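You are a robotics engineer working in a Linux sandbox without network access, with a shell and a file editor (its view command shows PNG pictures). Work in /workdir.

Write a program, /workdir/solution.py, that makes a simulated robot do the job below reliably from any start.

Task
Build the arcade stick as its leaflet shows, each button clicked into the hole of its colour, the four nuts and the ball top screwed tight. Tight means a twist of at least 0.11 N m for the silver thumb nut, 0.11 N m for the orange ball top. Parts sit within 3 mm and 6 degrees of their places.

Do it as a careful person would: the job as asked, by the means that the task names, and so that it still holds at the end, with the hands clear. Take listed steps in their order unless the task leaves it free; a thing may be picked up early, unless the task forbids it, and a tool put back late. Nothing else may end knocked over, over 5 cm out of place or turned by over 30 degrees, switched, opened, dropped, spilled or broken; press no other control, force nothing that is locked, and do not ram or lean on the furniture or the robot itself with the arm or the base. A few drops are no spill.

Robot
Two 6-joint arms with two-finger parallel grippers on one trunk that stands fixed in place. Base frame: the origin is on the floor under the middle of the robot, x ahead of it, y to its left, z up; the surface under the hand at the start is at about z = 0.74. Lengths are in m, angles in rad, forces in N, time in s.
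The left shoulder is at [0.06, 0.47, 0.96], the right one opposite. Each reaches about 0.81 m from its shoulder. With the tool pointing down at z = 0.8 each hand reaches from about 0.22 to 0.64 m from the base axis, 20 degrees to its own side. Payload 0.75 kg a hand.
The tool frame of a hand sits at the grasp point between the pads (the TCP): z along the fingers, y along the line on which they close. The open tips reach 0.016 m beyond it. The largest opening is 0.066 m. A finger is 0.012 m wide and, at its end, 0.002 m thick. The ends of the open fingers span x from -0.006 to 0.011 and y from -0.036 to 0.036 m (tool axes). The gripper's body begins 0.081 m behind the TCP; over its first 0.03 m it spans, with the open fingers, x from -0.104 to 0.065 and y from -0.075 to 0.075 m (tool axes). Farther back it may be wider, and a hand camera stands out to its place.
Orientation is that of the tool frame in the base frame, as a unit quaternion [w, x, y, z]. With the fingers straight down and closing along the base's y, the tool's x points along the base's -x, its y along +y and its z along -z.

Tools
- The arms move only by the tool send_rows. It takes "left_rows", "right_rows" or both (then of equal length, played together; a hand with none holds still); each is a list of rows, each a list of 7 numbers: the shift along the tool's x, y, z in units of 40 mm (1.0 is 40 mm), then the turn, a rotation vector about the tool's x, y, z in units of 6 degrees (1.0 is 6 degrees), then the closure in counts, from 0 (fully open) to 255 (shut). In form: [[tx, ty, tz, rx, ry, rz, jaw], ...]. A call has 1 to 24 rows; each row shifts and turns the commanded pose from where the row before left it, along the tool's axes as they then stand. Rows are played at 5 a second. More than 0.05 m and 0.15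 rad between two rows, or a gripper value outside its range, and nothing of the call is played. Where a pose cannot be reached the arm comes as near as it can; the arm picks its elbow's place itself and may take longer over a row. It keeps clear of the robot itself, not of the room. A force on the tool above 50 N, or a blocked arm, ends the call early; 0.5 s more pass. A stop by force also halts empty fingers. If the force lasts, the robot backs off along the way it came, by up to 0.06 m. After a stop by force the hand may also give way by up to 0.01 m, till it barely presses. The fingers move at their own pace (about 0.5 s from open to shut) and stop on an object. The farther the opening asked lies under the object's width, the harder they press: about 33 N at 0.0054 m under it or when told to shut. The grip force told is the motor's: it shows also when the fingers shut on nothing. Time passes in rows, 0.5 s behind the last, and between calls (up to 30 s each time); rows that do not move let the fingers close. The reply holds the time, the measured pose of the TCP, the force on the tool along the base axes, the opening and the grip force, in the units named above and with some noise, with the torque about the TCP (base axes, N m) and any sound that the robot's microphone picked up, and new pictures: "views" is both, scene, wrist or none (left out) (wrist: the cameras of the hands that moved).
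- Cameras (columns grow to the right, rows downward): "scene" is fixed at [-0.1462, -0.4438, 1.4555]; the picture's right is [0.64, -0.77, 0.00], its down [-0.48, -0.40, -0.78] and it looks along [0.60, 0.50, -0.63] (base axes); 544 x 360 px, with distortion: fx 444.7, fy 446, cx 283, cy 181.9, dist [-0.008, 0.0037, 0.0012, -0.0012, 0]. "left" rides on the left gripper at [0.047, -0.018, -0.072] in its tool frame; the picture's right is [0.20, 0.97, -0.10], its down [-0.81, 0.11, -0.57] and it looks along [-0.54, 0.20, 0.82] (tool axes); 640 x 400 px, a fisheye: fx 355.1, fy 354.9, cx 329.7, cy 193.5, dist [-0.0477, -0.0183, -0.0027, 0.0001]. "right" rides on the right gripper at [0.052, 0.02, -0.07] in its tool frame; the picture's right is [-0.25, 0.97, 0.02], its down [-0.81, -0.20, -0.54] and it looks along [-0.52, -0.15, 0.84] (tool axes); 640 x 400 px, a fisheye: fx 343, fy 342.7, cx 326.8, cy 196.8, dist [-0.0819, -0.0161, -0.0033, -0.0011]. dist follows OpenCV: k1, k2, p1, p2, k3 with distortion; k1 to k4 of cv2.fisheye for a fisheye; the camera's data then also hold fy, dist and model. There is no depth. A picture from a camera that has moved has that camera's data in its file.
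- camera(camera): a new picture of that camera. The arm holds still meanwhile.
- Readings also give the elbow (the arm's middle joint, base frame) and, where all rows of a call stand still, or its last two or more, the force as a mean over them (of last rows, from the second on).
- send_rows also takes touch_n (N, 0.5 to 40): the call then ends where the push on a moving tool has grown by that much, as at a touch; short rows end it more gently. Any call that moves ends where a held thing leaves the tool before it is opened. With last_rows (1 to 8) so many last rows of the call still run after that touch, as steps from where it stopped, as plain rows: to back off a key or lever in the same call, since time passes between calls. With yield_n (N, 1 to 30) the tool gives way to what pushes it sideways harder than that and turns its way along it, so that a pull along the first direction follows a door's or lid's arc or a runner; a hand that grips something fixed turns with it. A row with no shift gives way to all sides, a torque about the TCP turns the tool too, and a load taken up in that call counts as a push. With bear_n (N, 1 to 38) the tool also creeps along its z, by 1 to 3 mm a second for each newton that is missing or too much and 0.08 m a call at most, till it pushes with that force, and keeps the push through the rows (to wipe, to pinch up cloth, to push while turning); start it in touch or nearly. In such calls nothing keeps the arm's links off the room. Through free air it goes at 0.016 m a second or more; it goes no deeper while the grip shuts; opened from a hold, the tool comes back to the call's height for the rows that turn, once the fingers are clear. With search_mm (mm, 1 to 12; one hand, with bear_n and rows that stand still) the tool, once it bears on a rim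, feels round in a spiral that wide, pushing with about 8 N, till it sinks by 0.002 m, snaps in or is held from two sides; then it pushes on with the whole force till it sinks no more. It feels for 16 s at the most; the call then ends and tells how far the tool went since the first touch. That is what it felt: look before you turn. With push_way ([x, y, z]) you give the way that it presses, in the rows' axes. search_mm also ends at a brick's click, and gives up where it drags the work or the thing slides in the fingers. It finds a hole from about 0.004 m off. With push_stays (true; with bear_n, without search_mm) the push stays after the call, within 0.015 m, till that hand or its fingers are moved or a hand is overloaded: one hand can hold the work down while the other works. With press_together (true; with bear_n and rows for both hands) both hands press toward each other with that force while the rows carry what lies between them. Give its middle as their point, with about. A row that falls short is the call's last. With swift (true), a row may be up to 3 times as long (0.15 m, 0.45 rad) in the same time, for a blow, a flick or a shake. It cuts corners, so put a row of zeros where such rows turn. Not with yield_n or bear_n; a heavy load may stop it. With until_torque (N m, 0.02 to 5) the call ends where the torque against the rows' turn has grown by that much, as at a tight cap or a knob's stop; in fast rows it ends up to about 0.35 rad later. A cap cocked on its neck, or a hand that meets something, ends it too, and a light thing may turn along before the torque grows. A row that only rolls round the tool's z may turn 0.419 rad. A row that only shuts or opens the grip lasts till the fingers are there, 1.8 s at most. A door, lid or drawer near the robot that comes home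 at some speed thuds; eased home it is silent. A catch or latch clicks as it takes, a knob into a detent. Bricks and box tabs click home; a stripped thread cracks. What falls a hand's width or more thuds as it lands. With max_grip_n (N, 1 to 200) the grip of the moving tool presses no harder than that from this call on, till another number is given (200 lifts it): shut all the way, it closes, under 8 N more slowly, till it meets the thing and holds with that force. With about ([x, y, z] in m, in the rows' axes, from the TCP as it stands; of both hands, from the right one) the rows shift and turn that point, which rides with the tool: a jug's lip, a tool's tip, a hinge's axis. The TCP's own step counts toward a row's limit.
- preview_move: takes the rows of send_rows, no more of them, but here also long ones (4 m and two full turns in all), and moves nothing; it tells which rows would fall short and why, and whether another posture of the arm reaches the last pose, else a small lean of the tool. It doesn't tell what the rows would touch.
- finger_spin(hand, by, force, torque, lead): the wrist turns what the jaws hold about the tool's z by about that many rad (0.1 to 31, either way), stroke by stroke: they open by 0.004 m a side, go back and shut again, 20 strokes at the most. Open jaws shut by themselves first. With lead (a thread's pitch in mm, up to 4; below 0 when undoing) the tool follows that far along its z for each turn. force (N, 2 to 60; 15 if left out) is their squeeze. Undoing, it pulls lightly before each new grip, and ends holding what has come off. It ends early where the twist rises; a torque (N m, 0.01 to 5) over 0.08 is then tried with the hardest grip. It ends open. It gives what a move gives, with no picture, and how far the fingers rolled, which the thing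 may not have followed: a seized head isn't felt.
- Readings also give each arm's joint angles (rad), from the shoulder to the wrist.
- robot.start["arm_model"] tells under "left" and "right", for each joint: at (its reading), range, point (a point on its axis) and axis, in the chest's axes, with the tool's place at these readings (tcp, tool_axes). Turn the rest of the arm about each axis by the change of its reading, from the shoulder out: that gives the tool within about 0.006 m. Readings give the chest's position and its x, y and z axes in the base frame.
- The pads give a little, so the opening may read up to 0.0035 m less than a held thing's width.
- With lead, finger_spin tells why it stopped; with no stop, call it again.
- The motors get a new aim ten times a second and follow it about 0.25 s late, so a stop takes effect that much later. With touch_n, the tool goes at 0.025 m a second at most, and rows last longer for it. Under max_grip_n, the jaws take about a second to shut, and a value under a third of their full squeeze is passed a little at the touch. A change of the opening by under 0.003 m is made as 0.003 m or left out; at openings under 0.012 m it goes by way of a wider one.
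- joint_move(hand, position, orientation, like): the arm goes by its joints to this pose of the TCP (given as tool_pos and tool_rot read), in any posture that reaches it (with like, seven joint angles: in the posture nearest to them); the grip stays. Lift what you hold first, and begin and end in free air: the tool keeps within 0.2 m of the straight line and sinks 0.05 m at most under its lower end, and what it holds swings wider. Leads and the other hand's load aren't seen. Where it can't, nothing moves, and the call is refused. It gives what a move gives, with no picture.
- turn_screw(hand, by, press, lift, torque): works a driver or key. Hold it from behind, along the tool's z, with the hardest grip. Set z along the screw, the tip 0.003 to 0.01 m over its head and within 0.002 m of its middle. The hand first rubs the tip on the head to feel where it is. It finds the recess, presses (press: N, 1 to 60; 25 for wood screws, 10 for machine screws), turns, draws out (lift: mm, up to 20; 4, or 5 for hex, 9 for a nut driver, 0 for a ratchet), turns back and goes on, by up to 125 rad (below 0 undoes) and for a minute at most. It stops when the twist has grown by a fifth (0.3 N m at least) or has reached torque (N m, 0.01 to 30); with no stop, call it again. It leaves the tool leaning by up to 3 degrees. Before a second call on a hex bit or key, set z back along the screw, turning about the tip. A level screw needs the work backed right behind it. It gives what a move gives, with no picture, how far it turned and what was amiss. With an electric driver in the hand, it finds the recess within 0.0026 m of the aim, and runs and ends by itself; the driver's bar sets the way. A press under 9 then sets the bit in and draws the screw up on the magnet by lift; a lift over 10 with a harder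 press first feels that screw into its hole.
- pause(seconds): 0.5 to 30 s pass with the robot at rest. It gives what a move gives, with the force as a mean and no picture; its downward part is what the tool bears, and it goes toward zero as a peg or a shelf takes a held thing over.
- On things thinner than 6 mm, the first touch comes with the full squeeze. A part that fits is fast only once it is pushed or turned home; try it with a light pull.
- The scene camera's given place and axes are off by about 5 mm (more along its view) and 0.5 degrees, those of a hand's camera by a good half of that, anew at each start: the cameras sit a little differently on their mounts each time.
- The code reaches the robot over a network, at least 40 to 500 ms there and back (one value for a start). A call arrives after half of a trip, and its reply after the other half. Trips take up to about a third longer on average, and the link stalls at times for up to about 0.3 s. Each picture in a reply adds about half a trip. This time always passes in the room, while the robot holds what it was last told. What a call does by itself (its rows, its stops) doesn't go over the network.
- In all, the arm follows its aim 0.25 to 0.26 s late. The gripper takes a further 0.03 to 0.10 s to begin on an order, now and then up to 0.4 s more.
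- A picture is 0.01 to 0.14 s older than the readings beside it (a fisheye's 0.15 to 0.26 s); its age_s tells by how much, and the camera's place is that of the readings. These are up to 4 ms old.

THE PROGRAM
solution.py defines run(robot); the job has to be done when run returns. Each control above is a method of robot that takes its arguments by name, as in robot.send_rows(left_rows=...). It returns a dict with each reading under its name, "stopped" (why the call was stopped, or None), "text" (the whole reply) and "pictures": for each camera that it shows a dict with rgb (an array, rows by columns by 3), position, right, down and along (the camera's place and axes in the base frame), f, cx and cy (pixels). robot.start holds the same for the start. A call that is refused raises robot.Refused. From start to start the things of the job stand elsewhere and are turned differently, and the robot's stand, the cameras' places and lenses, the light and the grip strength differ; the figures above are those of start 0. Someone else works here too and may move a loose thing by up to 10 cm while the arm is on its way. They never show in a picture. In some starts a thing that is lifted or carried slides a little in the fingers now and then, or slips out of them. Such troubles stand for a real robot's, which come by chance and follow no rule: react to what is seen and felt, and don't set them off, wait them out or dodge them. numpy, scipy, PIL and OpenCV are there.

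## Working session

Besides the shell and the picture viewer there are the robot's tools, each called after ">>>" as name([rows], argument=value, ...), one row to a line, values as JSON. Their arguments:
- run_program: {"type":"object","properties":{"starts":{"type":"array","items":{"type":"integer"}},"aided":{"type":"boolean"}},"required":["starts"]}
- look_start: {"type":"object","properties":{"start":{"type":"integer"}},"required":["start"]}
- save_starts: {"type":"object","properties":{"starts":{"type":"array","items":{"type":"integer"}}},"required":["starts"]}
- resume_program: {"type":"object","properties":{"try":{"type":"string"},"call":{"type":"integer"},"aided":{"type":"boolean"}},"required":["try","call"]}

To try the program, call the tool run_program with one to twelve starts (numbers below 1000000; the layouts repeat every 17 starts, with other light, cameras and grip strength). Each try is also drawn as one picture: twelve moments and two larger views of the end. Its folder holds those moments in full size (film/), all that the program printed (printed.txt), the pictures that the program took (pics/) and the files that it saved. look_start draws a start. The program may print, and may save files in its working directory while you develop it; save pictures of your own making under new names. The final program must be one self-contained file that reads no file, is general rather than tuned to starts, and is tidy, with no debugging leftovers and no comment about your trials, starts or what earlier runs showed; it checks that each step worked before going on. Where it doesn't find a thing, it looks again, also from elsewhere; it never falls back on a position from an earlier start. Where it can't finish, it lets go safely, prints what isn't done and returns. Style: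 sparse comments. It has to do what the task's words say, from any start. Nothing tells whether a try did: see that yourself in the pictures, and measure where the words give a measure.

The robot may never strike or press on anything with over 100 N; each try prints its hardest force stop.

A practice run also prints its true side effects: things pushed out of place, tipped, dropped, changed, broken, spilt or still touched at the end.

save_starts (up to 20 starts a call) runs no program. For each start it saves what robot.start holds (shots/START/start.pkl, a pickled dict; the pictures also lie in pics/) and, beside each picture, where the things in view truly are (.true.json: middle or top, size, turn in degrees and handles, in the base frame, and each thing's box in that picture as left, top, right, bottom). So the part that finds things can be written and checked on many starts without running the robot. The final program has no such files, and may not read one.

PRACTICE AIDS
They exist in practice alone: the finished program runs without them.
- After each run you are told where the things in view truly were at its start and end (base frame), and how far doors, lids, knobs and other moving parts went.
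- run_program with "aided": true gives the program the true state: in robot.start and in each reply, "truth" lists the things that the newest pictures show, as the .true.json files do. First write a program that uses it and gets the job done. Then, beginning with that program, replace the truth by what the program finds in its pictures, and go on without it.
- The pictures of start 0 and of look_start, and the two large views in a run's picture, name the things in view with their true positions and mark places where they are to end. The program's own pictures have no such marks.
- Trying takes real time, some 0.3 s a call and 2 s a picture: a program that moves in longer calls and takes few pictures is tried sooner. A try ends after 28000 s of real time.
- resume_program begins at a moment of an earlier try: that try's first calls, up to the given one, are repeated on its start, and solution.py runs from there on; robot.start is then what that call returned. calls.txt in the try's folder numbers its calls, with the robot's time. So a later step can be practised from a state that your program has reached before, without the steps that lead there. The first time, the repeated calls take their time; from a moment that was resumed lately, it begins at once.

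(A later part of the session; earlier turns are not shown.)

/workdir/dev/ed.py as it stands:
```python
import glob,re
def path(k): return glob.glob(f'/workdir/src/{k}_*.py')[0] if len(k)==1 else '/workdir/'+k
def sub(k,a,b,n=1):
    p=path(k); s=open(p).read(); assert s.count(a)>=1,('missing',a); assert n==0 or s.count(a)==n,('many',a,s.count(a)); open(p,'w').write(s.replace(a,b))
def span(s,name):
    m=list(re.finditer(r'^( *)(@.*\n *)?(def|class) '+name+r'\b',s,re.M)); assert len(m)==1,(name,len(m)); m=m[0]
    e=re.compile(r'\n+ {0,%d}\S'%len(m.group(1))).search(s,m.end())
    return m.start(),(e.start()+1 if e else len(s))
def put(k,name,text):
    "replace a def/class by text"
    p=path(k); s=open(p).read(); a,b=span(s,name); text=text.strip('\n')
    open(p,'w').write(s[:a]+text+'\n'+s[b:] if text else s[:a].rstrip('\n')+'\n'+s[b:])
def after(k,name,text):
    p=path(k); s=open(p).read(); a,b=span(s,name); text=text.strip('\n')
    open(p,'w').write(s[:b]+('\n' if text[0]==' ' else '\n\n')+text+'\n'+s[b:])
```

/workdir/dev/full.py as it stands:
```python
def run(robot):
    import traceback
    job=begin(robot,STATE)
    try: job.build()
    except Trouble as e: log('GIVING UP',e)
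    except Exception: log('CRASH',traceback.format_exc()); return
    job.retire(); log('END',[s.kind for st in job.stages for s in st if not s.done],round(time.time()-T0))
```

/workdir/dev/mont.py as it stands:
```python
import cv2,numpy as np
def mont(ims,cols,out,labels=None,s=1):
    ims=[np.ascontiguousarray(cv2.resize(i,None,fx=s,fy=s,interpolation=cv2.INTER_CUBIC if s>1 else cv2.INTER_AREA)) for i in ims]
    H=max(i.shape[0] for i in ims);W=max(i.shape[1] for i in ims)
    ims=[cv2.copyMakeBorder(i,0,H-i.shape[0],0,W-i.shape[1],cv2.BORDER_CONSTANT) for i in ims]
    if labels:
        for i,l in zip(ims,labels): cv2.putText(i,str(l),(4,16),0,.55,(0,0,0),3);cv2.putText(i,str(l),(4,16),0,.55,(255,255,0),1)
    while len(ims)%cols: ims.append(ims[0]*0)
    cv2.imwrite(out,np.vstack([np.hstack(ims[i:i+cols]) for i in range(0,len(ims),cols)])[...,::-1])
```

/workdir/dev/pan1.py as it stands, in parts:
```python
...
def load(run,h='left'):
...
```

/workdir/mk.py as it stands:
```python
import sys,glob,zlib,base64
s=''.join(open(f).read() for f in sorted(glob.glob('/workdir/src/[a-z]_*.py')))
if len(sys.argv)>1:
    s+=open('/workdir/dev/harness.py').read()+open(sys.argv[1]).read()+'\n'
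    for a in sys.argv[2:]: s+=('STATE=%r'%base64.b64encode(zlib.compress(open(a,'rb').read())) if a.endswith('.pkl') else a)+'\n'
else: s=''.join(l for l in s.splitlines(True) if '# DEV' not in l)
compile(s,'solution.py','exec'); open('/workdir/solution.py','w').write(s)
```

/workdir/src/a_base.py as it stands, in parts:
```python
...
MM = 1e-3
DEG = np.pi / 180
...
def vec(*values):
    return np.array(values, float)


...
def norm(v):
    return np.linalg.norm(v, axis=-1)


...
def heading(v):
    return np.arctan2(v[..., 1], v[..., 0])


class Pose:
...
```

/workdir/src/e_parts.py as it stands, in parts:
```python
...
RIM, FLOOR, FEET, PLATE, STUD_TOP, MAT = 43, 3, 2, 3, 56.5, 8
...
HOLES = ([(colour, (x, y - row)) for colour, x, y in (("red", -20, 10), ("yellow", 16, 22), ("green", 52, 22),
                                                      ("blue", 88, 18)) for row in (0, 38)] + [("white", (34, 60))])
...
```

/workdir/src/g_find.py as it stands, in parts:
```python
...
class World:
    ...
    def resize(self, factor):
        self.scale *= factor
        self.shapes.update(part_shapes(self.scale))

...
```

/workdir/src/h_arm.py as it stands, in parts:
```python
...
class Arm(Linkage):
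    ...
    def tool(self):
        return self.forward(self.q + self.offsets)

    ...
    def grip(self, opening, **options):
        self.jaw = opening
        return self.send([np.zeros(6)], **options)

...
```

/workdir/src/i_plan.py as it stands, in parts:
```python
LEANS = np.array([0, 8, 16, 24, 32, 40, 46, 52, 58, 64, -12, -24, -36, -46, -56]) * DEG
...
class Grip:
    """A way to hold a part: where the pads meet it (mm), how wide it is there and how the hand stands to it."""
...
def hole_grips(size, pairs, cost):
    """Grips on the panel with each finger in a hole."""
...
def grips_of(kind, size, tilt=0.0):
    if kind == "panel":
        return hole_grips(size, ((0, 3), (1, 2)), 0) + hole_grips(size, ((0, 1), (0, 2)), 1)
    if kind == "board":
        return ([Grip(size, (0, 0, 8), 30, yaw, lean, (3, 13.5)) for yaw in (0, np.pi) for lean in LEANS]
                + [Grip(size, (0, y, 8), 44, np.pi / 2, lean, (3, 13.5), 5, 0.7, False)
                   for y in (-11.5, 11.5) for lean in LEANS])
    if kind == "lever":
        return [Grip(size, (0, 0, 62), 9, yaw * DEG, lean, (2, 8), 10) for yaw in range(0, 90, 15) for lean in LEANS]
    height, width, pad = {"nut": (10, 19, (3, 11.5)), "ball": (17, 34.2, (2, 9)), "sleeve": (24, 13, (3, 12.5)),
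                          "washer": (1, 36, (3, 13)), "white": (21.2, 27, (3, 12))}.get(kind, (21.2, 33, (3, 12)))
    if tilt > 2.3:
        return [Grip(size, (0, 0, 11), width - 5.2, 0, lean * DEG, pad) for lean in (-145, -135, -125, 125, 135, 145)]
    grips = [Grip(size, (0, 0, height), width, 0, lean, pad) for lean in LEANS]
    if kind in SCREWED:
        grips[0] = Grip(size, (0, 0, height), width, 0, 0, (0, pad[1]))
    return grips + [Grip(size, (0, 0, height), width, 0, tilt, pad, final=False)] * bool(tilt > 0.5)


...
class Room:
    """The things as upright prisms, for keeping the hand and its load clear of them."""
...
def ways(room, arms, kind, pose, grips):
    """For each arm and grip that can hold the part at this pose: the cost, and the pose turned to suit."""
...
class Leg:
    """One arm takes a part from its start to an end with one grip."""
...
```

```bash
cd /workdir && cat dev/top.py dev/lib.py && ls /tmp/b*.pkl && cat src/c_view.py src/b_shapes.py src/f_calib.py
```

```text
from lib import *
ims=[]
for n in sys.argv[1:]:
    S,A,V,W=pickle.load(open(f'/tmp/b{n}.pkl','rb'))
    for v in V: v.rgb=v.rgb.astype(np.float32)
    pl=grid(.33,.6,1.25*MM)+vec(.47,.08,W.level+.005)
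    im=mosaic(V,pl).clip(0,255).astype(np.uint8).copy()
    def px(p): return tuple(((p[:2]-pl[0,0,:2])/(1.25*MM)).round().astype(int).tolist())
    for s in(.47,-.47): cv2.circle(im,px(vec(.06,s,0)),int(.585/1.25/MM),(255,255,0),1)
    for t in W.things: cv2.circle(im,px(t.middle),2,(255,0,255),-1)
    for s in STUDS: cv2.circle(im,px(W.case.pose(vec(*s,0)*W.size)),3,(255,0,0),-1)
    ims.append(np.ascontiguousarray(im.transpose(1,0,2)[::-1,::-1]))
from PIL import Image
Image.fromarray(np.vstack([np.hstack(ims[i:i+2]) for i in range(0,len(ims),2)])).save('/workdir/v/a.png')
import glob,pickle,os,sys,time
DEBUG=True
_d=os.path.dirname(os.path.abspath(__file__))
for _f in sorted(glob.glob(_d+'/../src/[a-y]_*.py')): exec(compile(open(_f).read(),_f,'exec'))
from mont import mont
np.set_printoptions(precision=2,suppress=True,linewidth=200)
def q2R(q): return Rotation.from_quat([q[1],q[2],q[3],q[0]]).as_matrix()
def told(p): return Pose(p['position'],Rotation.from_matrix(np.array([p['right'],p['down'],p['along']]).T).as_matrix())
def draw(v,items,s=2,crop=None):
    im=cv2.resize(v.rgb.clip(0,255).astype(np.uint8),None,fx=s,fy=s,interpolation=cv2.INTER_CUBIC)
    cs,_=cv2.findContours(cv2.resize(v.free,None,fx=s,fy=s,interpolation=0),cv2.RETR_LIST,cv2.CHAIN_APPROX_SIMPLE); cv2.drawContours(im,cs,-1,(120,120,255),1)
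    for sh,pose in items:
        X=sh if isinstance(sh,np.ndarray) else sh.edges(pose.inv(v.pose.p))[0]
        for u in (v.project(pose(X))+.5)*s-.5: cv2.circle(im,tuple((u*16).astype(int).tolist()),16,(255,0,255),-1,cv2.LINE_AA,4)
    if crop is not None:
        c=(v.project(crop[0])*s).astype(int); h=int(crop[1]*s); im=cv2.getRectSubPix(im,(2*h,2*h),(float(c[0]),float(c[1])))
    return im
def survey(run,tags=None):
    S,L=pickle.load(open(glob.glob(f'/workdir/runs/{run}/log.pkl')[0],'rb')); V=[]; A={}
    for h in('right','left'):
        a=A[h]=Linkage(S,h); vs=[]
        for l in L:
            if l['h']==h and l['r']['pictures'] and l['r'][h+'_width']>.06: v=a.view(l['r']['pictures'][h],l['r'][h+'_width']); v.tag=l['tag']; vs.append(v)
        a.find_mount(vs)
        for v in vs: a.settle(v); v.mask_fingers()
        V+=vs
    return S,A,V
def calls(run):
    f=open(glob.glob(f'/workdir/runs/{run}*/calls.pkl')[0],'rb'); L=[]
    while True:
        try: L.append(pickle.load(f))
        except Exception: return L
def pic(p): return dict(p,rgb=cv2.imdecode(p['rgb'],1))
def note(tag,view,thing,fit,*more): print(tag,thing.kind,f'{fit.support:.2f}/{fit.share:.2f}',(fit.pose(thing.shape.middle)-thing.middle)/MM,(turn_of(fit.pose.R@thing.pose.R.T)/DEG).round(1),*more)
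log=print
class Unp(pickle.Unpickler):
    def persistent_load(s,n): return globals()[n]
def state(run,n): return Unp(open(glob.glob(f'/workdir/runs/{run}*/state{n}.pkl')[0],'rb')).load()[2]
def view_at(job,C,i,off=0):
    n,kw,r=C[i-off]; side=kw['camera']; a=job.arms[side=='right']
    w=[c[2][side+'_width'] for c in C[:i-off+1] if side+'_width' in c[2]][-1]
    v=a.view(pic(r['pictures'][side]),w); v.mask_fingers(); return v
def show(ims,n=2,f='a'):
    ims=list(ims)
    while len(ims)%n: ims.append(ims[0]*0)
    cv2.imwrite(f'/workdir/v/{f}.png',np.vstack([np.hstack(ims[i:i+n]) for i in range(0,len(ims),n)])[...,::-1])
def notes(run):
    f=open(glob.glob(f'/workdir/runs/{run}*/notes.pkl')[0],'rb'); L={}
    while True:
        try: x=pickle.load(f); L[x[0]]=x
        except Exception: return L
def noted(job,C,N,off=0):
    k,i,tag,kind,p0,p1,vp,free=N; v=view_at(job,C,i,off); v.free=np.unpackbits(free).reshape(v.free.shape); return v,kind,Pose(*p0),Pose(*p1)
/tmp/b102.pkl
/tmp/b103.pkl
/tmp/b104.pkl
/tmp/b105.pkl
/tmp/b106.pkl
/tmp/b107.pkl
/tmp/b108.pkl
/tmp/b109.pkl
/tmp/b110.pkl
/tmp/b111.pkl
/tmp/b112.pkl
/tmp/b113.pkl
/tmp/b114.pkl
/tmp/b115.pkl
/tmp/b117.pkl
/tmp/b118.pkl


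class View:
    """A hand camera's picture with the best estimate of where it was taken."""

    def __init__(self, picture, arm, joints):
        self.rgb = cv2.GaussianBlur(np.float32(picture["rgb"] * arm.gain) ** GAMMA, (0, 0), 0.7) ** (1 / GAMMA)
        self.focal = vec(picture["f"], picture["fy"])
        self.centre = vec(picture["cx"], picture["cy"])
        self.dist = np.r_[np.asarray(picture["dist"])[3::-1], 1.0]
        self.arm, self.joints, self.play = arm, joints, np.zeros(6)
        self.pose = self.tool = self.opening = None
        self.free = np.ones(self.rgb.shape[:2], np.uint8)

    def project(self, points):
        c = (np.asarray(points) - self.pose.p) @ self.pose.R
        r = np.hypot(c[..., 0], c[..., 1]) + 1e-12
        angle = np.arctan2(r, c[..., 2])
        bent = np.where(angle < LENS_LIMIT, angle * np.polyval(self.dist, angle ** 2), angle + 1)
        return c[..., :2] * (bent / r)[..., None] * self.focal + self.centre

    def ray(self, pixels):
        d = (np.asarray(pixels) - self.centre) / self.focal
        table = np.linspace(0, 1.25, 250)
        angle = np.interp(norm(d), table * np.polyval(self.dist, table ** 2), table)[..., None]
        return np.concatenate([unit(d) * np.sin(angle), np.cos(angle)], -1) @ self.pose.R.T

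    def at_height(self, pixels, z):
        d = self.ray(pixels)
        return self.pose.p + d * ((z - self.pose.p[2]) / np.minimum(d[..., 2:], -1e-3))

    def cover(self, solids, grow=0):
        """Which pixels these convex solids cover."""
        mask = np.zeros(self.rgb.shape[:2], np.uint8)
        for solid in solids:
            c = (solid - self.pose.p) @ turn_onto(UP, unit(solid.mean(0) - self.pose.p))
            flat = (c[:, :2] / np.maximum(c[:, 2:], 1e-3)).astype(np.float32)
            corner = solid[cv2.convexHull(flat, returnPoints=False).ravel()]
            share = np.linspace(0, 1, 12 if len(corner) < 12 else 2)[:, None]
            rim = corner[:, None] + share * (np.roll(corner, -1, 0) - corner)[:, None]
            cv2.fillPoly(mask, [(self.project(rim.reshape(-1, 3)) * 8).astype(np.int32)], 1, shift=3)
        return cv2.dilate(mask, np.ones((2 * grow + 1,) * 2)) > 0

    def without(self, solids, grow=1):
        view = copy.copy(self)
        view.free = self.free * ~self.cover(solids, grow)
        return view

    def mask_fingers(self):
        rows, columns = np.indices(self.rgb.shape[:2])
        radius = np.hypot(columns - self.centre[0], rows - self.centre[1])
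        fingers = self.cover([self.tool(solid) for solid in finger_solids(self.opening)], 1)
        self.free = ((radius < 0.47 * self.rgb.shape[1]) & ~fingers).astype(np.uint8)

    def sample(self, points):
        return self.pixels(self.project(points))

    def pixels(self, uv):
        uv = np.float32(uv)
        return (cv2.remap(self.rgb, uv, None, cv2.INTER_LINEAR, borderMode=cv2.BORDER_REPLICATE),
                cv2.remap(self.free, uv, None, cv2.INTER_NEAREST) > 0)

    def agreement(self, shape, pose, shifts, width):
        """How many of the shape's edge points show an edge, for each shift of its pose."""
        eye, middle = self.pose.p, pose(shape.middle)
        local, tangent, contrast = (part[::2] for part in shape.edges(pose.inv(eye)))
        across = unit(np.cross(pose(local) - eye, tangent @ pose.R.T)) * width
        slide = (self.project(middle + shifts) - self.project(middle))[:, None]
        (inner, free), (outer, also) = (self.pixels(self.project(pose(local) + way * across) + slide) for way in (-1, 1))
        change = outer - inner
        strength = np.where(contrast.any(1), (change * contrast).sum(-1), norm(change) / 1.7).clip(0)
        return np.where(free & also, strength / (strength + 25), 0.25).mean(1)

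    def marks(self, shape, pose, reach):
        """Finds the shape's edges within reach pixels; each is a plane through the camera."""
        eye = self.pose.p
        local, tangent, contrast = shape.edges(pose.inv(eye))
        points, tangent = pose(local), tangent @ pose.R.T
        pixel = norm(points - eye)[:, None] / self.focal[0]
        across = unit(np.cross(points - eye, tangent)) * pixel
        along = unit(np.cross(across, points - eye)) * pixel
        steps = np.arange(-reach - 2, reach + 2.01, 0.5)
        line = points[:, None] + across[:, None] * steps[:, None]
        profile, free = self.sample(line)
        profile = (profile + self.sample(line + 1.3 * along[:, None])[0]
                   + self.sample(line - 1.3 * along[:, None])[0]) / 3
        free = ndimage.minimum_filter1d(free, 7, axis=1)[:, 2:-2]
        steps = steps[2:-2]
        strength = shape.strength(profile, contrast) * free
        peak = np.zeros(strength.shape, bool)
        peak[:, 1:-1] = ((strength[:, 1:-1] >= strength[:, :-2]) & (strength[:, 1:-1] > strength[:, 2:])
                         & free[:, :-2] & free[:, 2:])
        best = np.argmax(strength * peak * np.exp(-0.5 * (steps / reach) ** 2), 1).clip(1, len(steps) - 2)
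        index = np.arange(len(best))
        height = (strength * peak)[index, best]
        # The lens blurs light, not pixel values, so the edge's exact place is taken from linear brightness.
        way = np.where(contrast.any(1)[:, None], contrast, profile[index, best + 4] - profile[index, best])
        light = (profile ** GAMMA * way[:, None]).sum(-1)
        rise = light[:, 4:] - light[:, :-4]
        best = np.argmax(rise * (abs(np.arange(len(steps)) - best[:, None]) <= 2), 1).clip(1, len(steps) - 2)
        low, top, high = (rise[index, best + k] for k in (-1, 0, 1))
        offset = steps[best] + 0.25 * np.clip((high - low) / np.maximum(2 * top - low - high, 1e-6), -1, 1)
        seen = free[:, len(steps) // 2]
        weight = np.minimum(height / np.clip(4 + 0.2 * profile[index, best + 2].mean(-1), 10, 20), 1)
        found = seen & (weight > 0.3)
        normal = unit(np.cross(points + across * offset[:, None] - eye, tangent)) @ self.pose.R
        return Marks(self, local[found], normal[found], weight[found], seen.sum(), len(seen))


class Marks:
    def __init__(self, view, local, normal, weight, seen, total):
        self.view, self.local, self.normal, self.weight = view, local, normal, weight
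        self.seen, self.total = seen, total

    def residual(self, pose):
        """Edge errors in pixels, the edge points and the errors' gradients at them."""
        points = pose(self.local)
        sight = points - self.view.pose.p
        slope = self.normal @ self.view.pose.R.T * (self.view.focal[0] / norm(sight))[:, None]
        return (slope * sight).sum(1), points, slope


class Fit:
    """Moves a shape until its edges lie on those of the pictures; slack bounds each shift and turn."""

    def __init__(self, views, shape, pose, slack, reaches=(10, 6, 3, 2), frame=None):
        frame = Pose(pose(shape.middle)) if frame is None else frame
        pivot, axes = pose.inv(frame.p), frame.R
        # After the pose come the edges' swell and, among several pictures, each one's own small shift.
        prior = 1 / np.r_[slack, 0.15, [(0.6 if len(views) > 1 else 0.001) * MM] * 3 * len(views)] ** 2
        moved = np.zeros(len(prior))
        self.pose, self.support, self.share, self.marks = pose, 0.0, 0.0, []
        for reach in reaches:
            marks = [view.marks(shape, pose, reach) for view in views]
            sure = np.concatenate([[]] + [m.weight for m in marks])
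            if len(sure) < 6:
                return
            source = np.repeat(np.eye(len(views)), [len(m.weight) for m in marks], axis=0)
            for _ in range(4):
                error, points, slope = (np.concatenate(x) for x in zip(*(m.residual(pose) for m in marks)))
                J = np.c_[slope @ axes, np.cross(points - pose(pivot), slope) @ axes, np.ones(len(error)),
                          (source[:, :, None] * slope[:, None]).reshape(len(error), -1)]
                error += J[:, 6:] @ moved[6:]
                weight = sure / (1 + (error / (0.3 * reach)) ** 2) * 6 / (1 + len(sure) / 100)
                H = (J.T * weight) @ J + np.diag(prior)
                step = -np.linalg.solve(H, (J.T * weight) @ error + prior * moved)
                moved += step
                pose = pose.turned(turn(axes @ step[3:6]), pose(pivot)) + axes @ step[:3]
        seen = sum(m.seen for m in marks)
        self.pose, self.marks = pose, marks
        self.support = float((sure * np.exp(-(error + J @ step) ** 2)).sum() / seen)
        self.share = seen / sum(m.total for m in marks)
        self.doubt = np.sqrt(np.diag(np.linalg.inv(H)))[:6]


def scan(views, shape, poses, shifts, width):
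    """Each pose at its best shift, the most promising first."""
    scores = [sum(view.agreement(shape, pose, shifts, width) for view in views) for pose in poses]
    ranked = sorted(zip(scores, poses), key=lambda item: -item[0].max())
    return [pose + shifts[score.argmax()] for score, pose in ranked]


LENS_LIMIT = 1.08
GAMMA = 2.2
DARKER, LIGHTER, OTHER = vec(1, 1, 1) / 3, -vec(1, 1, 1) / 3, vec(0, 0, 0)


def ring(radius, z, centre=(0, 0), count=48):
    a = np.arange(count) * 2 * np.pi / count
    return np.c_[centre[0] + radius * np.cos(a), centre[1] + radius * np.sin(a), np.full(count, z)]


def lathe(*profile, centre=(0, 0)):
    return np.vstack([ring(radius, z, centre) for radius, z in profile])


def box(xs, ys, zs):
    return np.array(list(itertools.product(xs, ys, zs)), float)


def edge_rows(points, tangent, contrast, facing):
    """One row per edge point: place, direction, the colour change to its right, and the face that shows it."""
    return np.stack(np.broadcast_arrays(points, tangent, contrast, facing), 1)


def round_edge(radius, z, contrast, centre=(0, 0), count=32, facing=UP):
    points = ring(radius, z, centre, count)
    return edge_rows(points, np.cross(facing, points - vec(*centre, z)), contrast, facing)


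def straight_edge(a, b, contrast, count, facing=0 * UP):
    a, b = vec(*a), vec(*b)
    share = (np.arange(count) + 1) / (count + 1)
    return edge_rows(a + share[:, None] * (b - a), b - a, contrast, facing)


def sides(xs, ys, z):
    corners = np.array([(xs[0], ys[0], z), (xs[1], ys[0], z), (xs[1], ys[1], z), (xs[0], ys[1], z)], float)
    return zip(corners, np.roll(corners, -1, 0))


def square_edges(xs, ys, z, contrast, pitch):
    return np.vstack([straight_edge(a, b, contrast, int(norm(b - a) / pitch)) for a, b in sides(xs, ys, z)])


def wall_edges(xs, ys, zs, pitch, outward=1):
    """The lower and upper edges of a box's upright faces, which are darker than what lies flat."""
    rows = []
    for a, b in sides(xs, ys, zs[0]):
        a, b = (a, b)[::outward]
        facing, rise, count = unit(np.cross(b - a, UP)), UP * (zs[1] - zs[0]), int(norm(b - a) / pitch)
        rows += [straight_edge(a, b, DARKER, count, facing), straight_edge(b + rise, a + rise, DARKER, count, facing)]
    return np.vstack(rows)


class Shape:
    """The edges by which a thing is seen: its lines and the outline of its convex solids."""

    def __init__(self, size, solids=(), lines=(), outline=None, count=60, tint=None, well=None, blinds=()):
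        self.solids = [s * size for s in solids]
        self.blinds = [np.array([b.min(0) + 0.1, b.max(0) - 0.1]) * size for b in blinds]
        self.lines = np.vstack([np.zeros((0, 4, 3)), *lines]) * vec(size, 1, 1, 1)[:, None]
        self.outline, self.count, self.tint = outline, count, tint
        points = np.vstack(self.solids or [self.lines[:, 0]])
        self.radius, self.height = norm(points[:, :2]).max(), points[:, 2].max()
        self.middle = UP * self.height / 2
        self.well = None if well is None else vec(*well) * size

    def edges(self, eye):
        points, facing = self.lines[:, 0], self.lines[:, 3]
        sight = unit(eye - points)
        shown = (sight * facing).sum(1) >= 0.2 * norm(facing)
        if self.well is not None:
            at_rim = points + sight * (self.well[2] - points[:, 2:]) / np.maximum(sight[:, 2:], 0.01)
            shown &= (abs(at_rim) < self.well - 2 * MM)[:, :2].all(1) | (abs(points) > self.well - 0.1 * MM).any(1)
        for corners in self.blinds:
            passage = (corners[:, None] - points) / (sight + 1e-9)
            shown &= np.maximum(passage.min(0).max(1), 0) > passage.max(0).min(1)
        rows = self.lines[shown]
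        if self.outline is not None:
            rows = np.vstack([rows, self.silhouette(eye)])
        return rows[:, 0], rows[:, 1], rows[:, 2]

    def silhouette(self, eye):
        axes = turn_onto(UP, unit(eye - self.solids[0].mean(0)))
        hulls = []
        for solid in self.solids:
            c = (solid - eye) @ axes
            flat = c[:, :2] / np.maximum(-c[:, 2:], 1e-3)
            order = cv2.convexHull(flat.astype(np.float32), returnPoints=False).ravel()
            order = np.r_[order, order[0]]
            hulls.append((solid[order], flat[order]))
        spacing = max(norm(np.diff(corner, axis=0)).sum() for corner, _ in hulls) / self.count
        points, tangents = [], []
        for corner, flat in hulls:
            side = np.diff(corner, axis=0)
            arc = np.r_[0, np.cumsum(norm(np.cross(side, unit(corner[1:] - eye))) + 1e-9)]
            at = np.arange(spacing / 2, arc[-1], spacing)
            k = np.searchsorted(arc, at) - 1
            p = corner[k] + side[k] * ((at - arc[k]) / np.diff(arc)[k])[:, None]
            c = (p - eye) @ axes
            xy = c[:, :2] / np.maximum(-c[:, 2:], 1e-3)
            shown = np.ones(len(p), bool)
            for _, other in hulls:
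                if other is not flat:
                    d, rel = np.diff(other, axis=0), xy[:, None] - other[:-1]
                    shown &= (d[:, 0] * rel[..., 1] - d[:, 1] * rel[..., 0] < 0).any(1)
            points.append(p[shown])
            tangents.append(side[k][shown])
        return edge_rows(np.vstack(points), np.vstack(tangents), self.outline, 0 * UP)

    def strength(self, profile, contrast):
        change = profile[:, 4:] - profile[:, :-4]
        if self.tint is not None:
            like = (profile / (profile.sum(-1, keepdims=True) + 30)) @ self.tint
            drop = ndimage.uniform_filter1d(like[:, :-4] - like[:, 4:], 5, axis=1)
            return np.sqrt(norm(change) * 300 * np.maximum(drop, 0))
        signed = (change * contrast[:, None]).sum(-1)
        return np.where(contrast.any(1)[:, None], signed, norm(change) / 1.7)


ZERO_SPREAD = vec(1.5, 1.5, 1.5, 2, 2, 4) * DEG
MOUNT_SPREAD = np.r_[[0.4 * MM] * 3, [0.25 * DEG] * 3]
PLAY_SPREAD = 0.03 * DEG


def adjust(sightings, rounds=(30, 15, 8, 4, 2, 1, 1, 0.7, 0.7)):
    """Fits the arms' zero errors, the things' poses and their common size to all (thing, marks) at once."""
    arms = list(dict.fromkeys(marks.view.arm for _, marks in sightings))
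    views = list(dict.fromkeys(marks.view for _, marks in sightings))
    things = list(dict.fromkeys(thing for thing, _ in sightings))
    spreads = ([(arm, np.r_[ZERO_SPREAD, MOUNT_SPREAD]) for arm in arms] + [(v, [PLAY_SPREAD] * 6) for v in views]
               + [(thing, [0.1, 0.1, 0.05, 0.3, 0.3]) for thing in things] + [("size", [0.05])])
    ends = np.cumsum([len(spread) for _, spread in spreads])
    index = {key: np.arange(end - len(spread), end) for (key, spread), end in zip(spreads, ends)}
    prior = 1 / np.concatenate([spread for _, spread in spreads]) ** 2
    state = np.zeros(len(prior))
    for arm in arms:
        state[index[arm][:6]] = arm.offsets
    for view in views:
        state[index[view]] = view.play
    for tolerance in rounds:
        H, gradient = np.diag(prior), prior * state
        for thing, marks in sightings:
            view = marks.view
            error, points, slope = marks.residual(thing.pose)
            error += state[index[thing][4]]
            frames = view.arm.frames(view.joints + view.arm.offsets)[1]
            joints = -np.column_stack([np.cross(points - at, slope) @ axis for at, axis in frames])
            J = np.c_[joints, -slope @ view.tool.R, -np.cross(points - view.tool(FINGERTIP), slope) @ view.tool.R,
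                      joints, slope, np.cross(points - thing.pose.p, slope)[:, 2], np.ones(len(error)),
                      (slope * (points - thing.pose.p)).sum(1)]
            columns = np.r_[index[view.arm], index[view], index[thing], index["size"]]
            weight = marks.weight / (tolerance ** 2 + error ** 2) * 2 / (1 + len(error) / 100)
            weight /= 1 + (np.median(abs(error)) / tolerance) ** 2
            H[np.ix_(columns, columns)] += (J.T * weight) @ J
            gradient[columns] += (J.T * weight) @ error
        step = -np.linalg.solve(H, gradient)
        state += step
        for arm in arms:
            change = step[index[arm]]
            arm.offsets = arm.offsets + change[:6]
            arm.mount = arm.mount.turned(turn(change[9:]), FINGERTIP) + change[6:9]
        for view in views:
            view.play = state[index[view]]
            view.arm.settle(view)
        for thing in things:
            thing.pose = thing.pose.turned(turn(UP * step[index[thing][3]])) + step[index[thing][:3]]
        for _, marks in sightings:
            marks.local = marks.local * np.exp(step[-1])
    return np.exp(state[-1])
```

```bash
cd /workdir/dev && export OMP_NUM_THREADS=1 && python3 top.py 115 && cat > /tmp/p.py <<'E'
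import sys; sys.path.insert(0,'/workdir/dev')
from lib import *
S,A,V,W=pickle.load(open('/tmp/b115.pkl','rb')); arms=list(A.values()); W.resize(1); W.misses=[]
t=W.panel; room=Room(W,t); goal=W.case.pose@Pose(vec(0,0,RIM)*W.size)
print(t.pose.p/MM,t.pose.yaw/DEG,goal.p/MM,goal.yaw/DEG)
for i,j in itertools.combinations(range(9),2):
    d=norm(vec(*HOLES[i][1])-vec(*HOLES[j][1]))
    if d-28.5>50: continue
    G=hole_grips(W.size,((i,j),),0)
    s=ways(room,arms,'panel',t.squared,G); e=ways(room,arms,'panel',goal,G); l=Leg(s,e)
    print((i,j),round(d),G[0].point/MM,len(s),len(e),round(l.cost,1), (l.arm.side,round(l.grip.lean/DEG),round(l.grip.tool.yaw/DEG)) if np.isfinite(l.cost) else '')
    print('    s',[(a.side[0],round(g.lean/DEG),round(heading(g.tool.R[:,1])/DEG),round(c[0],1)) for (a,g),c in s.items()][:14])
    print('    e',[(a.side[0],round(g.lean/DEG),round(heading(g.tool.R[:,1])/DEG),round(c[0],1)) for (a,g),c in e.items() if a.side=='left'][:14])
E
python3 /tmp/p.py
```

```text
[576.56 239.43 761.26] 159.90760957198802 [541.3   -9.85 789.92] -104.0860808780715
(0, 1) 38 [-18.7   -8.41   1.4 ] 5 8 inf 
    s [('l', 0, -90, np.float64(0.6)), ('l', 8, -90, np.float64(0.2)), ('l', 16, -90, np.float64(0.4)), ('l', 24, -90, np.float64(0.8)), ('l', 32, -90, np.float64(1.6))]
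    e []
(0, 2) 38 [-1.87 14.96  1.4 ] 17 6 inf 
    s [('l', 0, -162, np.float64(0.3)), ('l', 0, 18, np.float64(0.4)), ('l', 8, -162, np.float64(0.3)), ('l', 8, 18, np.float64(0.7)), ('l', 16, -162, np.float64(0.4)), ('l', 16, 18, np.float64(1.6)), ('l', 24, -162, np.float64(0.8)), ('l', 32, -162, np.float64(1.2)), ('l', 40, -162, np.float64(1.7)), ('l', 46, -162, np.float64(2.2)), ('l', 52, -162, np.float64(2.8)), ('l', 58, -162, np.float64(4.7)), ('l', -12, -162, np.float64(1.0)), ('l', -12, 18, np.float64(0.4))]
    e []
(0, 3) 44 [-1.87 -2.8   1.4 ] 14 4 inf 
    s [('l', 0, 144, np.float64(0.4)), ('l', 0, -36, np.float64(0.3)), ('l', 8, 144, np.float64(0.8)), ('l', 8, -36, np.float64(0.3)), ('l', 16, -36, np.float64(0.4)), ('l', 24, -36, np.float64(0.8)), ('l', 32, -36, np.float64(1.2)), ('l', 40, -36, np.float64(1.8)), ('l', 46, -36, np.float64(2.4)), ('l', 52, -36, np.float64(6.3)), ('l', -12, 144, np.float64(0.4)), ('l', -24, 144, np.float64(0.8)), ('l', -36, 144, np.float64(1.4)), ('l', -46, 144, np.float64(2.2))]
    e [('l', 32, 144, np.float64(1.2)), ('l', 40, 144, np.float64(2.0)), ('l', 46, 144, np.float64(2.9)), ('l', -46, -36, np.float64(3.6))]
(0, 4) 73 [14.96 14.96  1.4 ] 20 9 9.6 ('left', 52, -81)
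    s [('l', 0, -171, np.float64(0.2)), ('l', 0, 9, np.float64(0.3)), ('l', 8, -171, np.float64(0.3)), ('l', 8, 9, np.float64(0.4)), ('l', 16, -171, np.float64(0.5)), ('l', 16, 9, np.float64(0.7)), ('l', 24, -171, np.float64(0.8)), ('l', 24, 9, np.float64(1.1)), ('l', 32, -171, np.float64(1.2)), ('l', 32, 9, np.float64(2.3)), ('l', 40, -171, np.float64(1.7)), ('l', 46, -171, np.float64(2.2)), ('l', 52, -171, np.float64(2.8)), ('l', 58, -171, np.float64(4.7))]
    e [('l', 52, -171, np.float64(6.7)), ('l', -56, 9, np.float64(4.6))]
(0, 5) 77 [14.96 -2.8   1.4 ] 19 8 3.6 ('left', 32, -110)
    s [('l', 0, 160, np.float64(0.3)), ('l', 0, -20, np.float64(0.2)), ('l', 8, 160, np.float64(0.4)), ('l', 8, -20, np.float64(0.3)), ('l', 16, 160, np.float64(0.7)), ('l', 16, -20, np.float64(0.5)), ('l', 24, 160, np.float64(1.1)), ('l', 24, -20, np.float64(0.8)), ('l', 32, 160, np.float64(2.3)), ('l', 32, -20, np.float64(1.2)), ('l', 40, -20, np.float64(1.8)), ('l', 46, -20, np.float64(2.4)), ('l', 52, -20, np.float64(6.3)), ('l', -12, 160, np.float64(0.4))]
    e [('l', 32, 160, np.float64(1.4)), ('l', 40, 160, np.float64(1.9)), ('l', 46, 160, np.float64(2.7)), ('l', 52, 160, np.float64(6.5)), ('l', 58, 160, np.float64(7.3)), ('l', -36, -20, np.float64(2.2)), ('l', -46, -20, np.float64(2.9)), ('l', -56, -20, np.float64(6.9))]
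(0, 8) 74 [ 6.54 32.72  1.4 ] 15 5 inf 
    s [('l', 0, -137, np.float64(0.2)), ('l', 0, 43, np.float64(0.5)), ('l', 8, -137, np.float64(0.2)), ('l', 8, 43, np.float64(1.0)), ('l', 16, -137, np.float64(0.4)), ('l', 24, -137, np.float64(0.8)), ('l', 32, -137, np.float64(1.3)), ('l', 40, -137, np.float64(1.9)), ('l', 46, -137, np.float64(2.4)), ('l', 52, -137, np.float64(3.1)), ('l', 58, -137, np.float64(5.1)), ('l', -12, 43, np.float64(0.5)), ('l', -24, 43, np.float64(0.9)), ('l', -36, 43, np.float64(1.6))]
    e []
(1, 2) 62 [-1.87 -2.8   1.4 ] 15 3 inf 
    s [('l', 0, -126, np.float64(0.2)), ('l', 0, 54, np.float64(0.7)), ('l', 8, -126, np.float64(0.2)), ('l', 8, 54, np.float64(1.5)), ('l', 16, -126, np.float64(0.4)), ('l', 24, -126, np.float64(0.8)), ('l', 32, -126, np.float64(1.3)), ('l', 40, -126, np.float64(2.0)), ('l', 46, -126, np.float64(2.6)), ('l', 52, -126, np.float64(3.4)), ('l', 58, -126, np.float64(5.7)), ('l', -12, 54, np.float64(0.7)), ('l', -24, 54, np.float64(1.0)), ('l', -36, 54, np.float64(1.7))]
    e []
(1, 3) 38 [ -1.87 -20.57   1.4 ] 17 17 3.4 ('left', -36, 108)
    s [('l', 0, -162, np.float64(0.3)), ('l', 0, 18, np.float64(0.4)), ('l', 8, -162, np.float64(0.3)), ('l', 8, 18, np.float64(0.6)), ('l', 16, -162, np.float64(0.5)), ('l', 16, 18, np.float64(1.2)), ('l', 24, -162, np.float64(0.8)), ('l', 32, -162, np.float64(1.2)), ('l', 40, -162, np.float64(1.7)), ('l', 46, -162, np.float64(2.2)), ('l', 52, -162, np.float64(2.8)), ('l', 58, -162, np.float64(4.7)), ('l', -12, -162, np.float64(0.7)), ('l', -12, 18, np.float64(0.4))]
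    e [('l', 40, -162, np.float64(2.1)), ('l', 46, -162, np.float64(2.4)), ('l', 52, -162, np.float64(3.0)), ('l', 58, -162, np.float64(3.8)), ('l', 64, -162, np.float64(5.1)), ('l', -36, 18, np.float64(2.1)), ('l', -46, 18, np.float64(2.5)), ('l', -56, 18, np.float64(5.5))]
(1, 5) 73 [ 14.96 -20.57   1.4 ] 20 18 3.3 ('left', -36, 99)
    s [('l', 0, -171, np.float64(0.2)), ('l', 0, 9, np.float64(0.3)), ('l', 8, -171, np.float64(0.3)), ('l', 8, 9, np.float64(0.4)), ('l', 16, -171, np.float64(0.5)), ('l', 16, 9, np.float64(0.6)), ('l', 24, -171, np.float64(0.8)), ('l', 24, 9, np.float64(1.0)), ('l', 32, -171, np.float64(1.2)), ('l', 32, 9, np.float64(1.6)), ('l', 40, -171, np.float64(1.8)), ('l', 46, -171, np.float64(2.3)), ('l', 52, -171, np.float64(2.9)), ('l', 58, -171, np.float64(4.7))]
    e [('l', 40, -171, np.float64(1.9)), ('l', 46, -171, np.float64(2.3)), ('l', 52, -171, np.float64(2.9)), ('l', 58, -171, np.float64(3.7)), ('l', 64, -171, np.float64(5.0)), ('l', -36, 9, np.float64(1.9)), ('l', -46, 9, np.float64(2.4)), ('l', -56, 9, np.float64(5.5))]
(2, 3) 38 [14.96  2.8   1.4 ] 5 9 inf 
    s [('l', 0, -90, np.float64(0.1)), ('l', 8, -90, np.float64(0.1)), ('l', 16, -90, np.float64(0.4)), ('l', 24, -90, np.float64(0.9)), ('l', 32, -90, np.float64(1.9))]
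    e []
(2, 4) 36 [31.79 20.57  1.4 ] 21 10 5.6 ('left', -46, 90)
    s [('l', 0, 180, np.float64(0.2)), ('l', 0, 0, np.float64(0.2)), ('l', 8, 180, np.float64(0.3)), ('l', 8, 0, np.float64(0.3)), ('l', 16, 180, np.float64(0.5)), ('l', 16, 0, np.float64(0.5)), ('l', 24, 180, np.float64(0.8)), ('l', 24, 0, np.float64(0.9)), ('l', 32, 180, np.float64(1.2)), ('l', 32, 0, np.float64(1.7)), ('l', 40, 180, np.float64(1.8)), ('l', 40, 0, np.float64(4.6)), ('l', 46, 180, np.float64(2.3)), ('l', 52, 180, np.float64(2.9))]
    e [('l', 46, 180, np.float64(3.9)), ('l', 52, 180, np.float64(6.3)), ('l', -46, 0, np.float64(3.4)), ('l', -56, 0, np.float64(4.4))]
(2, 5) 52 [31.79  2.8   1.4 ] 18 5 inf 
    s [('l', 0, 133, np.float64(0.4)), ('l', 0, -47, np.float64(0.1)), ('l', 8, 133, np.float64(0.5)), ('l', 8, -47, np.float64(0.2)), ('l', 16, 133, np.float64(0.9)), ('l', 16, -47, np.float64(0.5)), ('l', 24, 133, np.float64(2.2)), ('l', 24, -47, np.float64(0.8)), ('l', 32, -47, np.float64(1.3)), ('l', 40, -47, np.float64(1.9)), ('l', 46, -47, np.float64(2.4)), ('l', 52, -47, np.float64(3.0)), ('l', 58, -47, np.float64(5.0)), ('l', -12, 133, np.float64(0.5))]
    e [('l', 40, 133, np.float64(1.9)), ('l', 46, 133, np.float64(2.6)), ('l', 52, 133, np.float64(6.4)), ('l', -36, -47, np.float64(2.3)), ('l', -46, -47, np.float64(3.8))]
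(2, 6) 72 [48.62 18.7   1.4 ] 22 9 9.6 ('left', 52, -93)
    s [('l', 0, 177, np.float64(0.2)), ('l', 0, -3, np.float64(0.2)), ('l', 8, 177, np.float64(0.3)), ('l', 8, -3, np.float64(0.3)), ('l', 16, 177, np.float64(0.5)), ('l', 16, -3, np.float64(0.5)), ('l', 24, 177, np.float64(0.8)), ('l', 24, -3, np.float64(0.8)), ('l', 32, 177, np.float64(1.2)), ('l', 32, -3, np.float64(1.4)), ('l', 40, 177, np.float64(1.8)), ('l', 40, -3, np.float64(2.7)), ('l', 46, 177, np.float64(2.3)), ('l', 46, -3, np.float64(5.0))]
    e [('l', 52, 177, np.float64(6.7)), ('l', -56, -3, np.float64(4.6))]
(2, 8) 42 [23.37 38.33  1.4 ] 12 8 inf 
    s [('l', 0, -115, np.float64(0.1)), ('l', 0, 65, np.float64(1.2)), ('l', 8, -115, np.float64(0.2)), ('l', 8, 65, np.float64(1.6)), ('l', 16, -115, np.float64(0.4)), ('l', 24, -115, np.float64(0.9)), ('l', 32, -115, np.float64(1.7)), ('l', 40, -115, np.float64(2.6)), ('l', -12, -115, np.float64(1.1)), ('l', -12, 65, np.float64(1.2)), ('l', -24, 65, np.float64(1.4)), ('l', -36, 65, np.float64(2.2))]
    e []
(3, 4) 52 [31.79  2.8   1.4 ] 17 6 inf 
    s [('l', 0, -133, np.float64(0.1)), ('l', 0, 47, np.float64(0.5)), ('l', 8, -133, np.float64(0.2)), ('l', 8, 47, np.float64(0.7)), ('l', 16, -133, np.float64(0.5)), ('l', 16, 47, np.float64(1.1)), ('l', 24, -133, np.float64(0.8)), ('l', 32, -133, np.float64(1.3)), ('l', 40, -133, np.float64(2.0)), ('l', 46, -133, np.float64(2.5)), ('l', 52, -133, np.float64(3.3)), ('l', 58, -133, np.float64(5.4)), ('l', -12, -133, np.float64(0.4)), ('l', -12, 47, np.float64(0.6))]
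    e []
(3, 5) 36 [ 31.79 -14.96   1.4 ] 23 19 3.3 ('left', -36, 90)
    s [('l', 0, 180, np.float64(0.2)), ('l', 0, 0, np.float64(0.2)), ('l', 8, 180, np.float64(0.3)), ('l', 8, 0, np.float64(0.3)), ('l', 16, 180, np.float64(0.5)), ('l', 16, 0, np.float64(0.5)), ('l', 24, 180, np.float64(0.8)), ('l', 24, 0, np.float64(0.8)), ('l', 32, 180, np.float64(1.2)), ('l', 32, 0, np.float64(1.3)), ('l', 40, 180, np.float64(1.8)), ('l', 40, 0, np.float64(1.9)), ('l', 46, 180, np.float64(2.3)), ('l', 46, 0, np.float64(2.5))]
    e [('l', 40, 180, np.float64(1.9)), ('l', 46, 180, np.float64(2.3)), ('l', 52, 180, np.float64(2.9)), ('l', 58, 180, np.float64(3.7)), ('l', 64, 180, np.float64(5.2)), ('l', -36, 0, np.float64(1.9)), ('l', -46, 0, np.float64(2.4)), ('l', -56, 0, np.float64(5.6))]
(3, 7) 72 [ 48.62 -16.83   1.4 ] 23 20 4.1 ('left', -36, 87)
    s [('l', 0, 177, np.float64(0.2)), ('l', 0, -3, np.float64(0.2)), ('l', 8, 177, np.float64(0.3)), ('l', 8, -3, np.float64(0.3)), ('l', 16, 177, np.float64(0.5)), ('l', 16, -3, np.float64(0.5)), ('l', 24, 177, np.float64(0.8)), ('l', 24, -3, np.float64(0.8)), ('l', 32, 177, np.float64(1.2)), ('l', 32, -3, np.float64(1.2)), ('l', 40, 177, np.float64(1.8)), ('l', 40, -3, np.float64(1.8)), ('l', 46, 177, np.float64(2.3)), ('l', 46, -3, np.float64(2.4))]
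    e [('l', 40, 177, np.float64(2.3)), ('l', 46, 177, np.float64(2.8)), ('l', 52, 177, np.float64(4.6)), ('l', 58, 177, np.float64(5.8)), ('l', 64, 177, np.float64(6.2)), ('l', -36, -3, np.float64(2.7)), ('l', -46, -3, np.float64(3.6)), ('l', -56, -3, np.float64(5.6))]
(3, 8) 78 [23.37 20.57  1.4 ] 6 8 inf 
    s [('l', 0, -103, np.float64(0.1)), ('l', 8, -103, np.float64(0.2)), ('l', 16, -103, np.float64(0.4)), ('l', 24, -103, np.float64(0.9)), ('l', 32, -103, np.float64(1.9)), ('l', -12, -103, np.float64(1.0))]
    e []
(4, 5) 38 [48.62  2.8   1.4 ] 5 12 inf 
    s [('l', 0, -90, np.float64(0.1)), ('l', 8, -90, np.float64(0.2)), ('l', 16, -90, np.float64(0.5)), ('l', 24, -90, np.float64(1.1)), ('l', -12, -90, np.float64(0.3))]
    e []
(4, 6) 36 [65.45 18.7   1.4 ] 25 10 inf 
    s [('l', 0, 174, np.float64(0.2)), ('l', 0, -6, np.float64(0.2)), ('l', 8, 174, np.float64(0.3)), ('l', 8, -6, np.float64(0.3)), ('l', 16, 174, np.float64(0.5)), ('l', 16, -6, np.float64(0.5)), ('l', 24, 174, np.float64(0.8)), ('l', 24, -6, np.float64(0.8)), ('l', 32, 174, np.float64(1.2)), ('l', 32, -6, np.float64(1.3)), ('l', 40, 174, np.float64(1.8)), ('l', 40, -6, np.float64(1.8)), ('l', 46, 174, np.float64(2.3)), ('l', 46, -6, np.float64(2.4))]
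    e [('l', -56, -6, np.float64(5.2))]
(4, 7) 55 [65.45  0.93  1.4 ] 20 3 inf 
    s [('l', 0, 131, np.float64(0.4)), ('l', 0, -49, np.float64(0.1)), ('l', 8, 131, np.float64(0.5)), ('l', 8, -49, np.float64(0.2)), ('l', 16, 131, np.float64(0.8)), ('l', 16, -49, np.float64(0.5)), ('l', 24, 131, np.float64(1.2)), ('l', 24, -49, np.float64(0.9)), ('l', 32, 131, np.float64(2.0)), ('l', 32, -49, np.float64(1.4)), ('l', 40, -49, np.float64(1.9)), ('l', 46, -49, np.float64(2.5)), ('l', 52, -49, np.float64(3.2)), ('l', 58, -49, np.float64(5.2))]
    e [('l', 40, 131, np.float64(2.3)), ('l', 46, 131, np.float64(2.6)), ('l', 52, 131, np.float64(6.3))]
(4, 8) 42 [40.2  38.33  1.4 ] 17 0 inf 
    s [('l', 0, -65, np.float64(0.1)), ('l', 0, 115, np.float64(0.5)), ('l', 8, -65, np.float64(0.2)), ('l', 8, 115, np.float64(0.7)), ('l', 16, -65, np.float64(0.5)), ('l', 16, 115, np.float64(1.2)), ('l', 24, -65, np.float64(0.9)), ('l', 32, -65, np.float64(1.4)), ('l', 40, -65, np.float64(2.1)), ('l', 46, -65, np.float64(2.7)), ('l', 52, -65, np.float64(3.6)), ('l', 58, -65, np.float64(5.9)), ('l', -12, -65, np.float64(0.4)), ('l', -12, 115, np.float64(0.6))]
    e []
(5, 6) 50 [65.45  0.93  1.4 ] 20 9 inf 
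    s [('l', 0, -137, np.float64(0.1)), ('l', 0, 43, np.float64(0.5)), ('l', 8, -137, np.float64(0.2)), ('l', 8, 43, np.float64(0.6)), ('l', 16, -137, np.float64(0.5)), ('l', 16, 43, np.float64(0.9)), ('l', 24, -137, np.float64(0.9)), ('l', 24, 43, np.float64(1.3)), ('l', 32, -137, np.float64(1.4)), ('l', 32, 43, np.float64(2.3)), ('l', 40, -137, np.float64(2.0)), ('l', 46, -137, np.float64(2.6)), ('l', 52, -137, np.float64(3.3)), ('l', 58, -137, np.float64(5.4))]
    e []
(5, 7) 36 [ 65.45 -16.83   1.4 ] 26 20 4.4 ('left', 40, -96)
    s [('l', 0, 174, np.float64(0.2)), ('l', 0, -6, np.float64(0.2)), ('l', 8, 174, np.float64(0.3)), ('l', 8, -6, np.float64(0.3)), ('l', 16, 174, np.float64(0.5)), ('l', 16, -6, np.float64(0.5)), ('l', 24, 174, np.float64(0.8)), ('l', 24, -6, np.float64(0.8)), ('l', 32, 174, np.float64(1.3)), ('l', 32, -6, np.float64(1.2)), ('l', 40, 174, np.float64(1.8)), ('l', 40, -6, np.float64(1.8)), ('l', 46, 174, np.float64(2.3)), ('l', 46, -6, np.float64(2.4))]
    e [('l', 40, 174, np.float64(2.6)), ('l', 46, 174, np.float64(2.9)), ('l', 52, 174, np.float64(4.1)), ('l', 58, 174, np.float64(4.5)), ('l', 64, 174, np.float64(5.2)), ('l', -46, -6, np.float64(3.1)), ('l', -56, -6, np.float64(5.7))]
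(5, 8) 78 [40.2  20.57  1.4 ] 13 9 inf 
    s [('l', 0, -77, np.float64(0.1)), ('l', 0, 103, np.float64(1.0)), ('l', 8, -77, np.float64(0.2)), ('l', 8, 103, np.float64(1.2)), ('l', 16, -77, np.float64(0.5)), ('l', 16, 103, np.float64(1.7)), ('l', 24, -77, np.float64(1.0)), ('l', 32, -77, np.float64(1.7)), ('l', 40, -77, np.float64(2.6)), ('l', -12, -77, np.float64(0.4)), ('l', -12, 103, np.float64(0.9)), ('l', -24, 103, np.float64(1.3)), ('l', -36, 103, np.float64(2.1))]
    e []
(6, 7) 38 [82.28 -0.93  1.4 ] 6 13 inf 
    s [('l', 0, -90, np.float64(0.1)), ('l', 8, -90, np.float64(0.2)), ('l', 16, -90, np.float64(0.5)), ('l', 24, -90, np.float64(1.2)), ('l', -12, -90, np.float64(0.2)), ('l', -24, -90, np.float64(0.9))]
    e []
(6, 8) 68 [57.03 36.46  1.4 ] 21 2 inf 
    s [('l', 0, -38, np.float64(0.2)), ('l', 0, 142, np.float64(0.3)), ('l', 8, -38, np.float64(0.3)), ('l', 8, 142, np.float64(0.4)), ('l', 16, -38, np.float64(0.5)), ('l', 16, 142, np.float64(0.6)), ('l', 24, -38, np.float64(0.8)), ('l', 24, 142, np.float64(1.0)), ('l', 32, -38, np.float64(1.3)), ('l', 32, 142, np.float64(1.6)), ('l', 40, -38, np.float64(1.8)), ('l', 40, 142, np.float64(3.7)), ('l', 46, -38, np.float64(2.4)), ('l', 52, -38, np.float64(3.5))]
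    e [('l', 46, 142, np.float64(3.8)), ('l', 52, 142, np.float64(6.5))]
```

View /workdir/v/a.png

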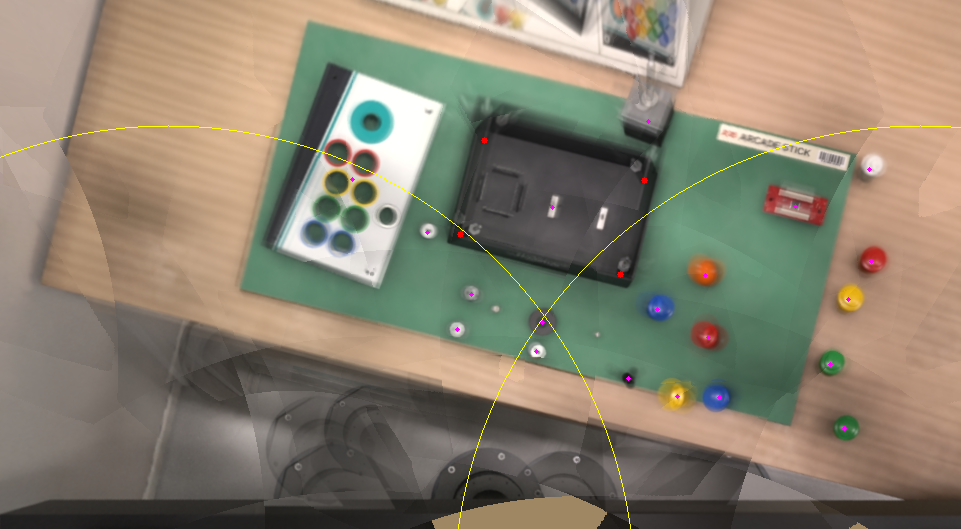

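```bash
cd /workdir/dev && export OMP_NUM_THREADS=1 && python3 - <<'E'
from ed import *
put('i','hole_grips','''
def hole_grips(size):
    """Grips on the panel with each finger in a hole; the nearer to its middle, the better."""
    holes = [vec(*place, PLATE / 2) for _, place in HOLES[:6]]
    return [Grip(size, (a + b) / 2, norm(a - b) - 28.5, heading(a - b) + np.pi / 2, lean, (3, 10), cost=norm(a + b) / 30)
            for a, b in itertools.permutations(holes, 2) for lean in LEANS if norm(a - b) < 78 and norm(a + b) < 50]
''')
sub('i','return hole_grips(size, ((0, 3), (1, 2)), 0) + hole_grips(size, ((0, 1), (0, 2)), 1)','return hole_grips(size)')
E
python3 plan0.py 115 114 103 108 && cd .. && python3 mk.py dev/full.py
```

```text
13 boa:r24(2) lev:r40(4) pan:l32(6) nut:l32(3)[l40 0.7] bal:r46(5)[l32 1.8] 1
12 boa:r0(5)l16(1) lev:l24(2) pan:l0(1) nut:l24(2)[l32 1.7] 2
1 boa:r16(2) lev:r40(4) pan:l32(3) nut:l32(3)[l40 0.7] bal:r46(5)[l32 1.8] 1
6 boa:r-24(3) lev:r24(4)l8(0) pan:l16(2) nut:r40(4)[r32 1.8] nut:l16(1)[l24 2.0] gre_r40(5) 2
```

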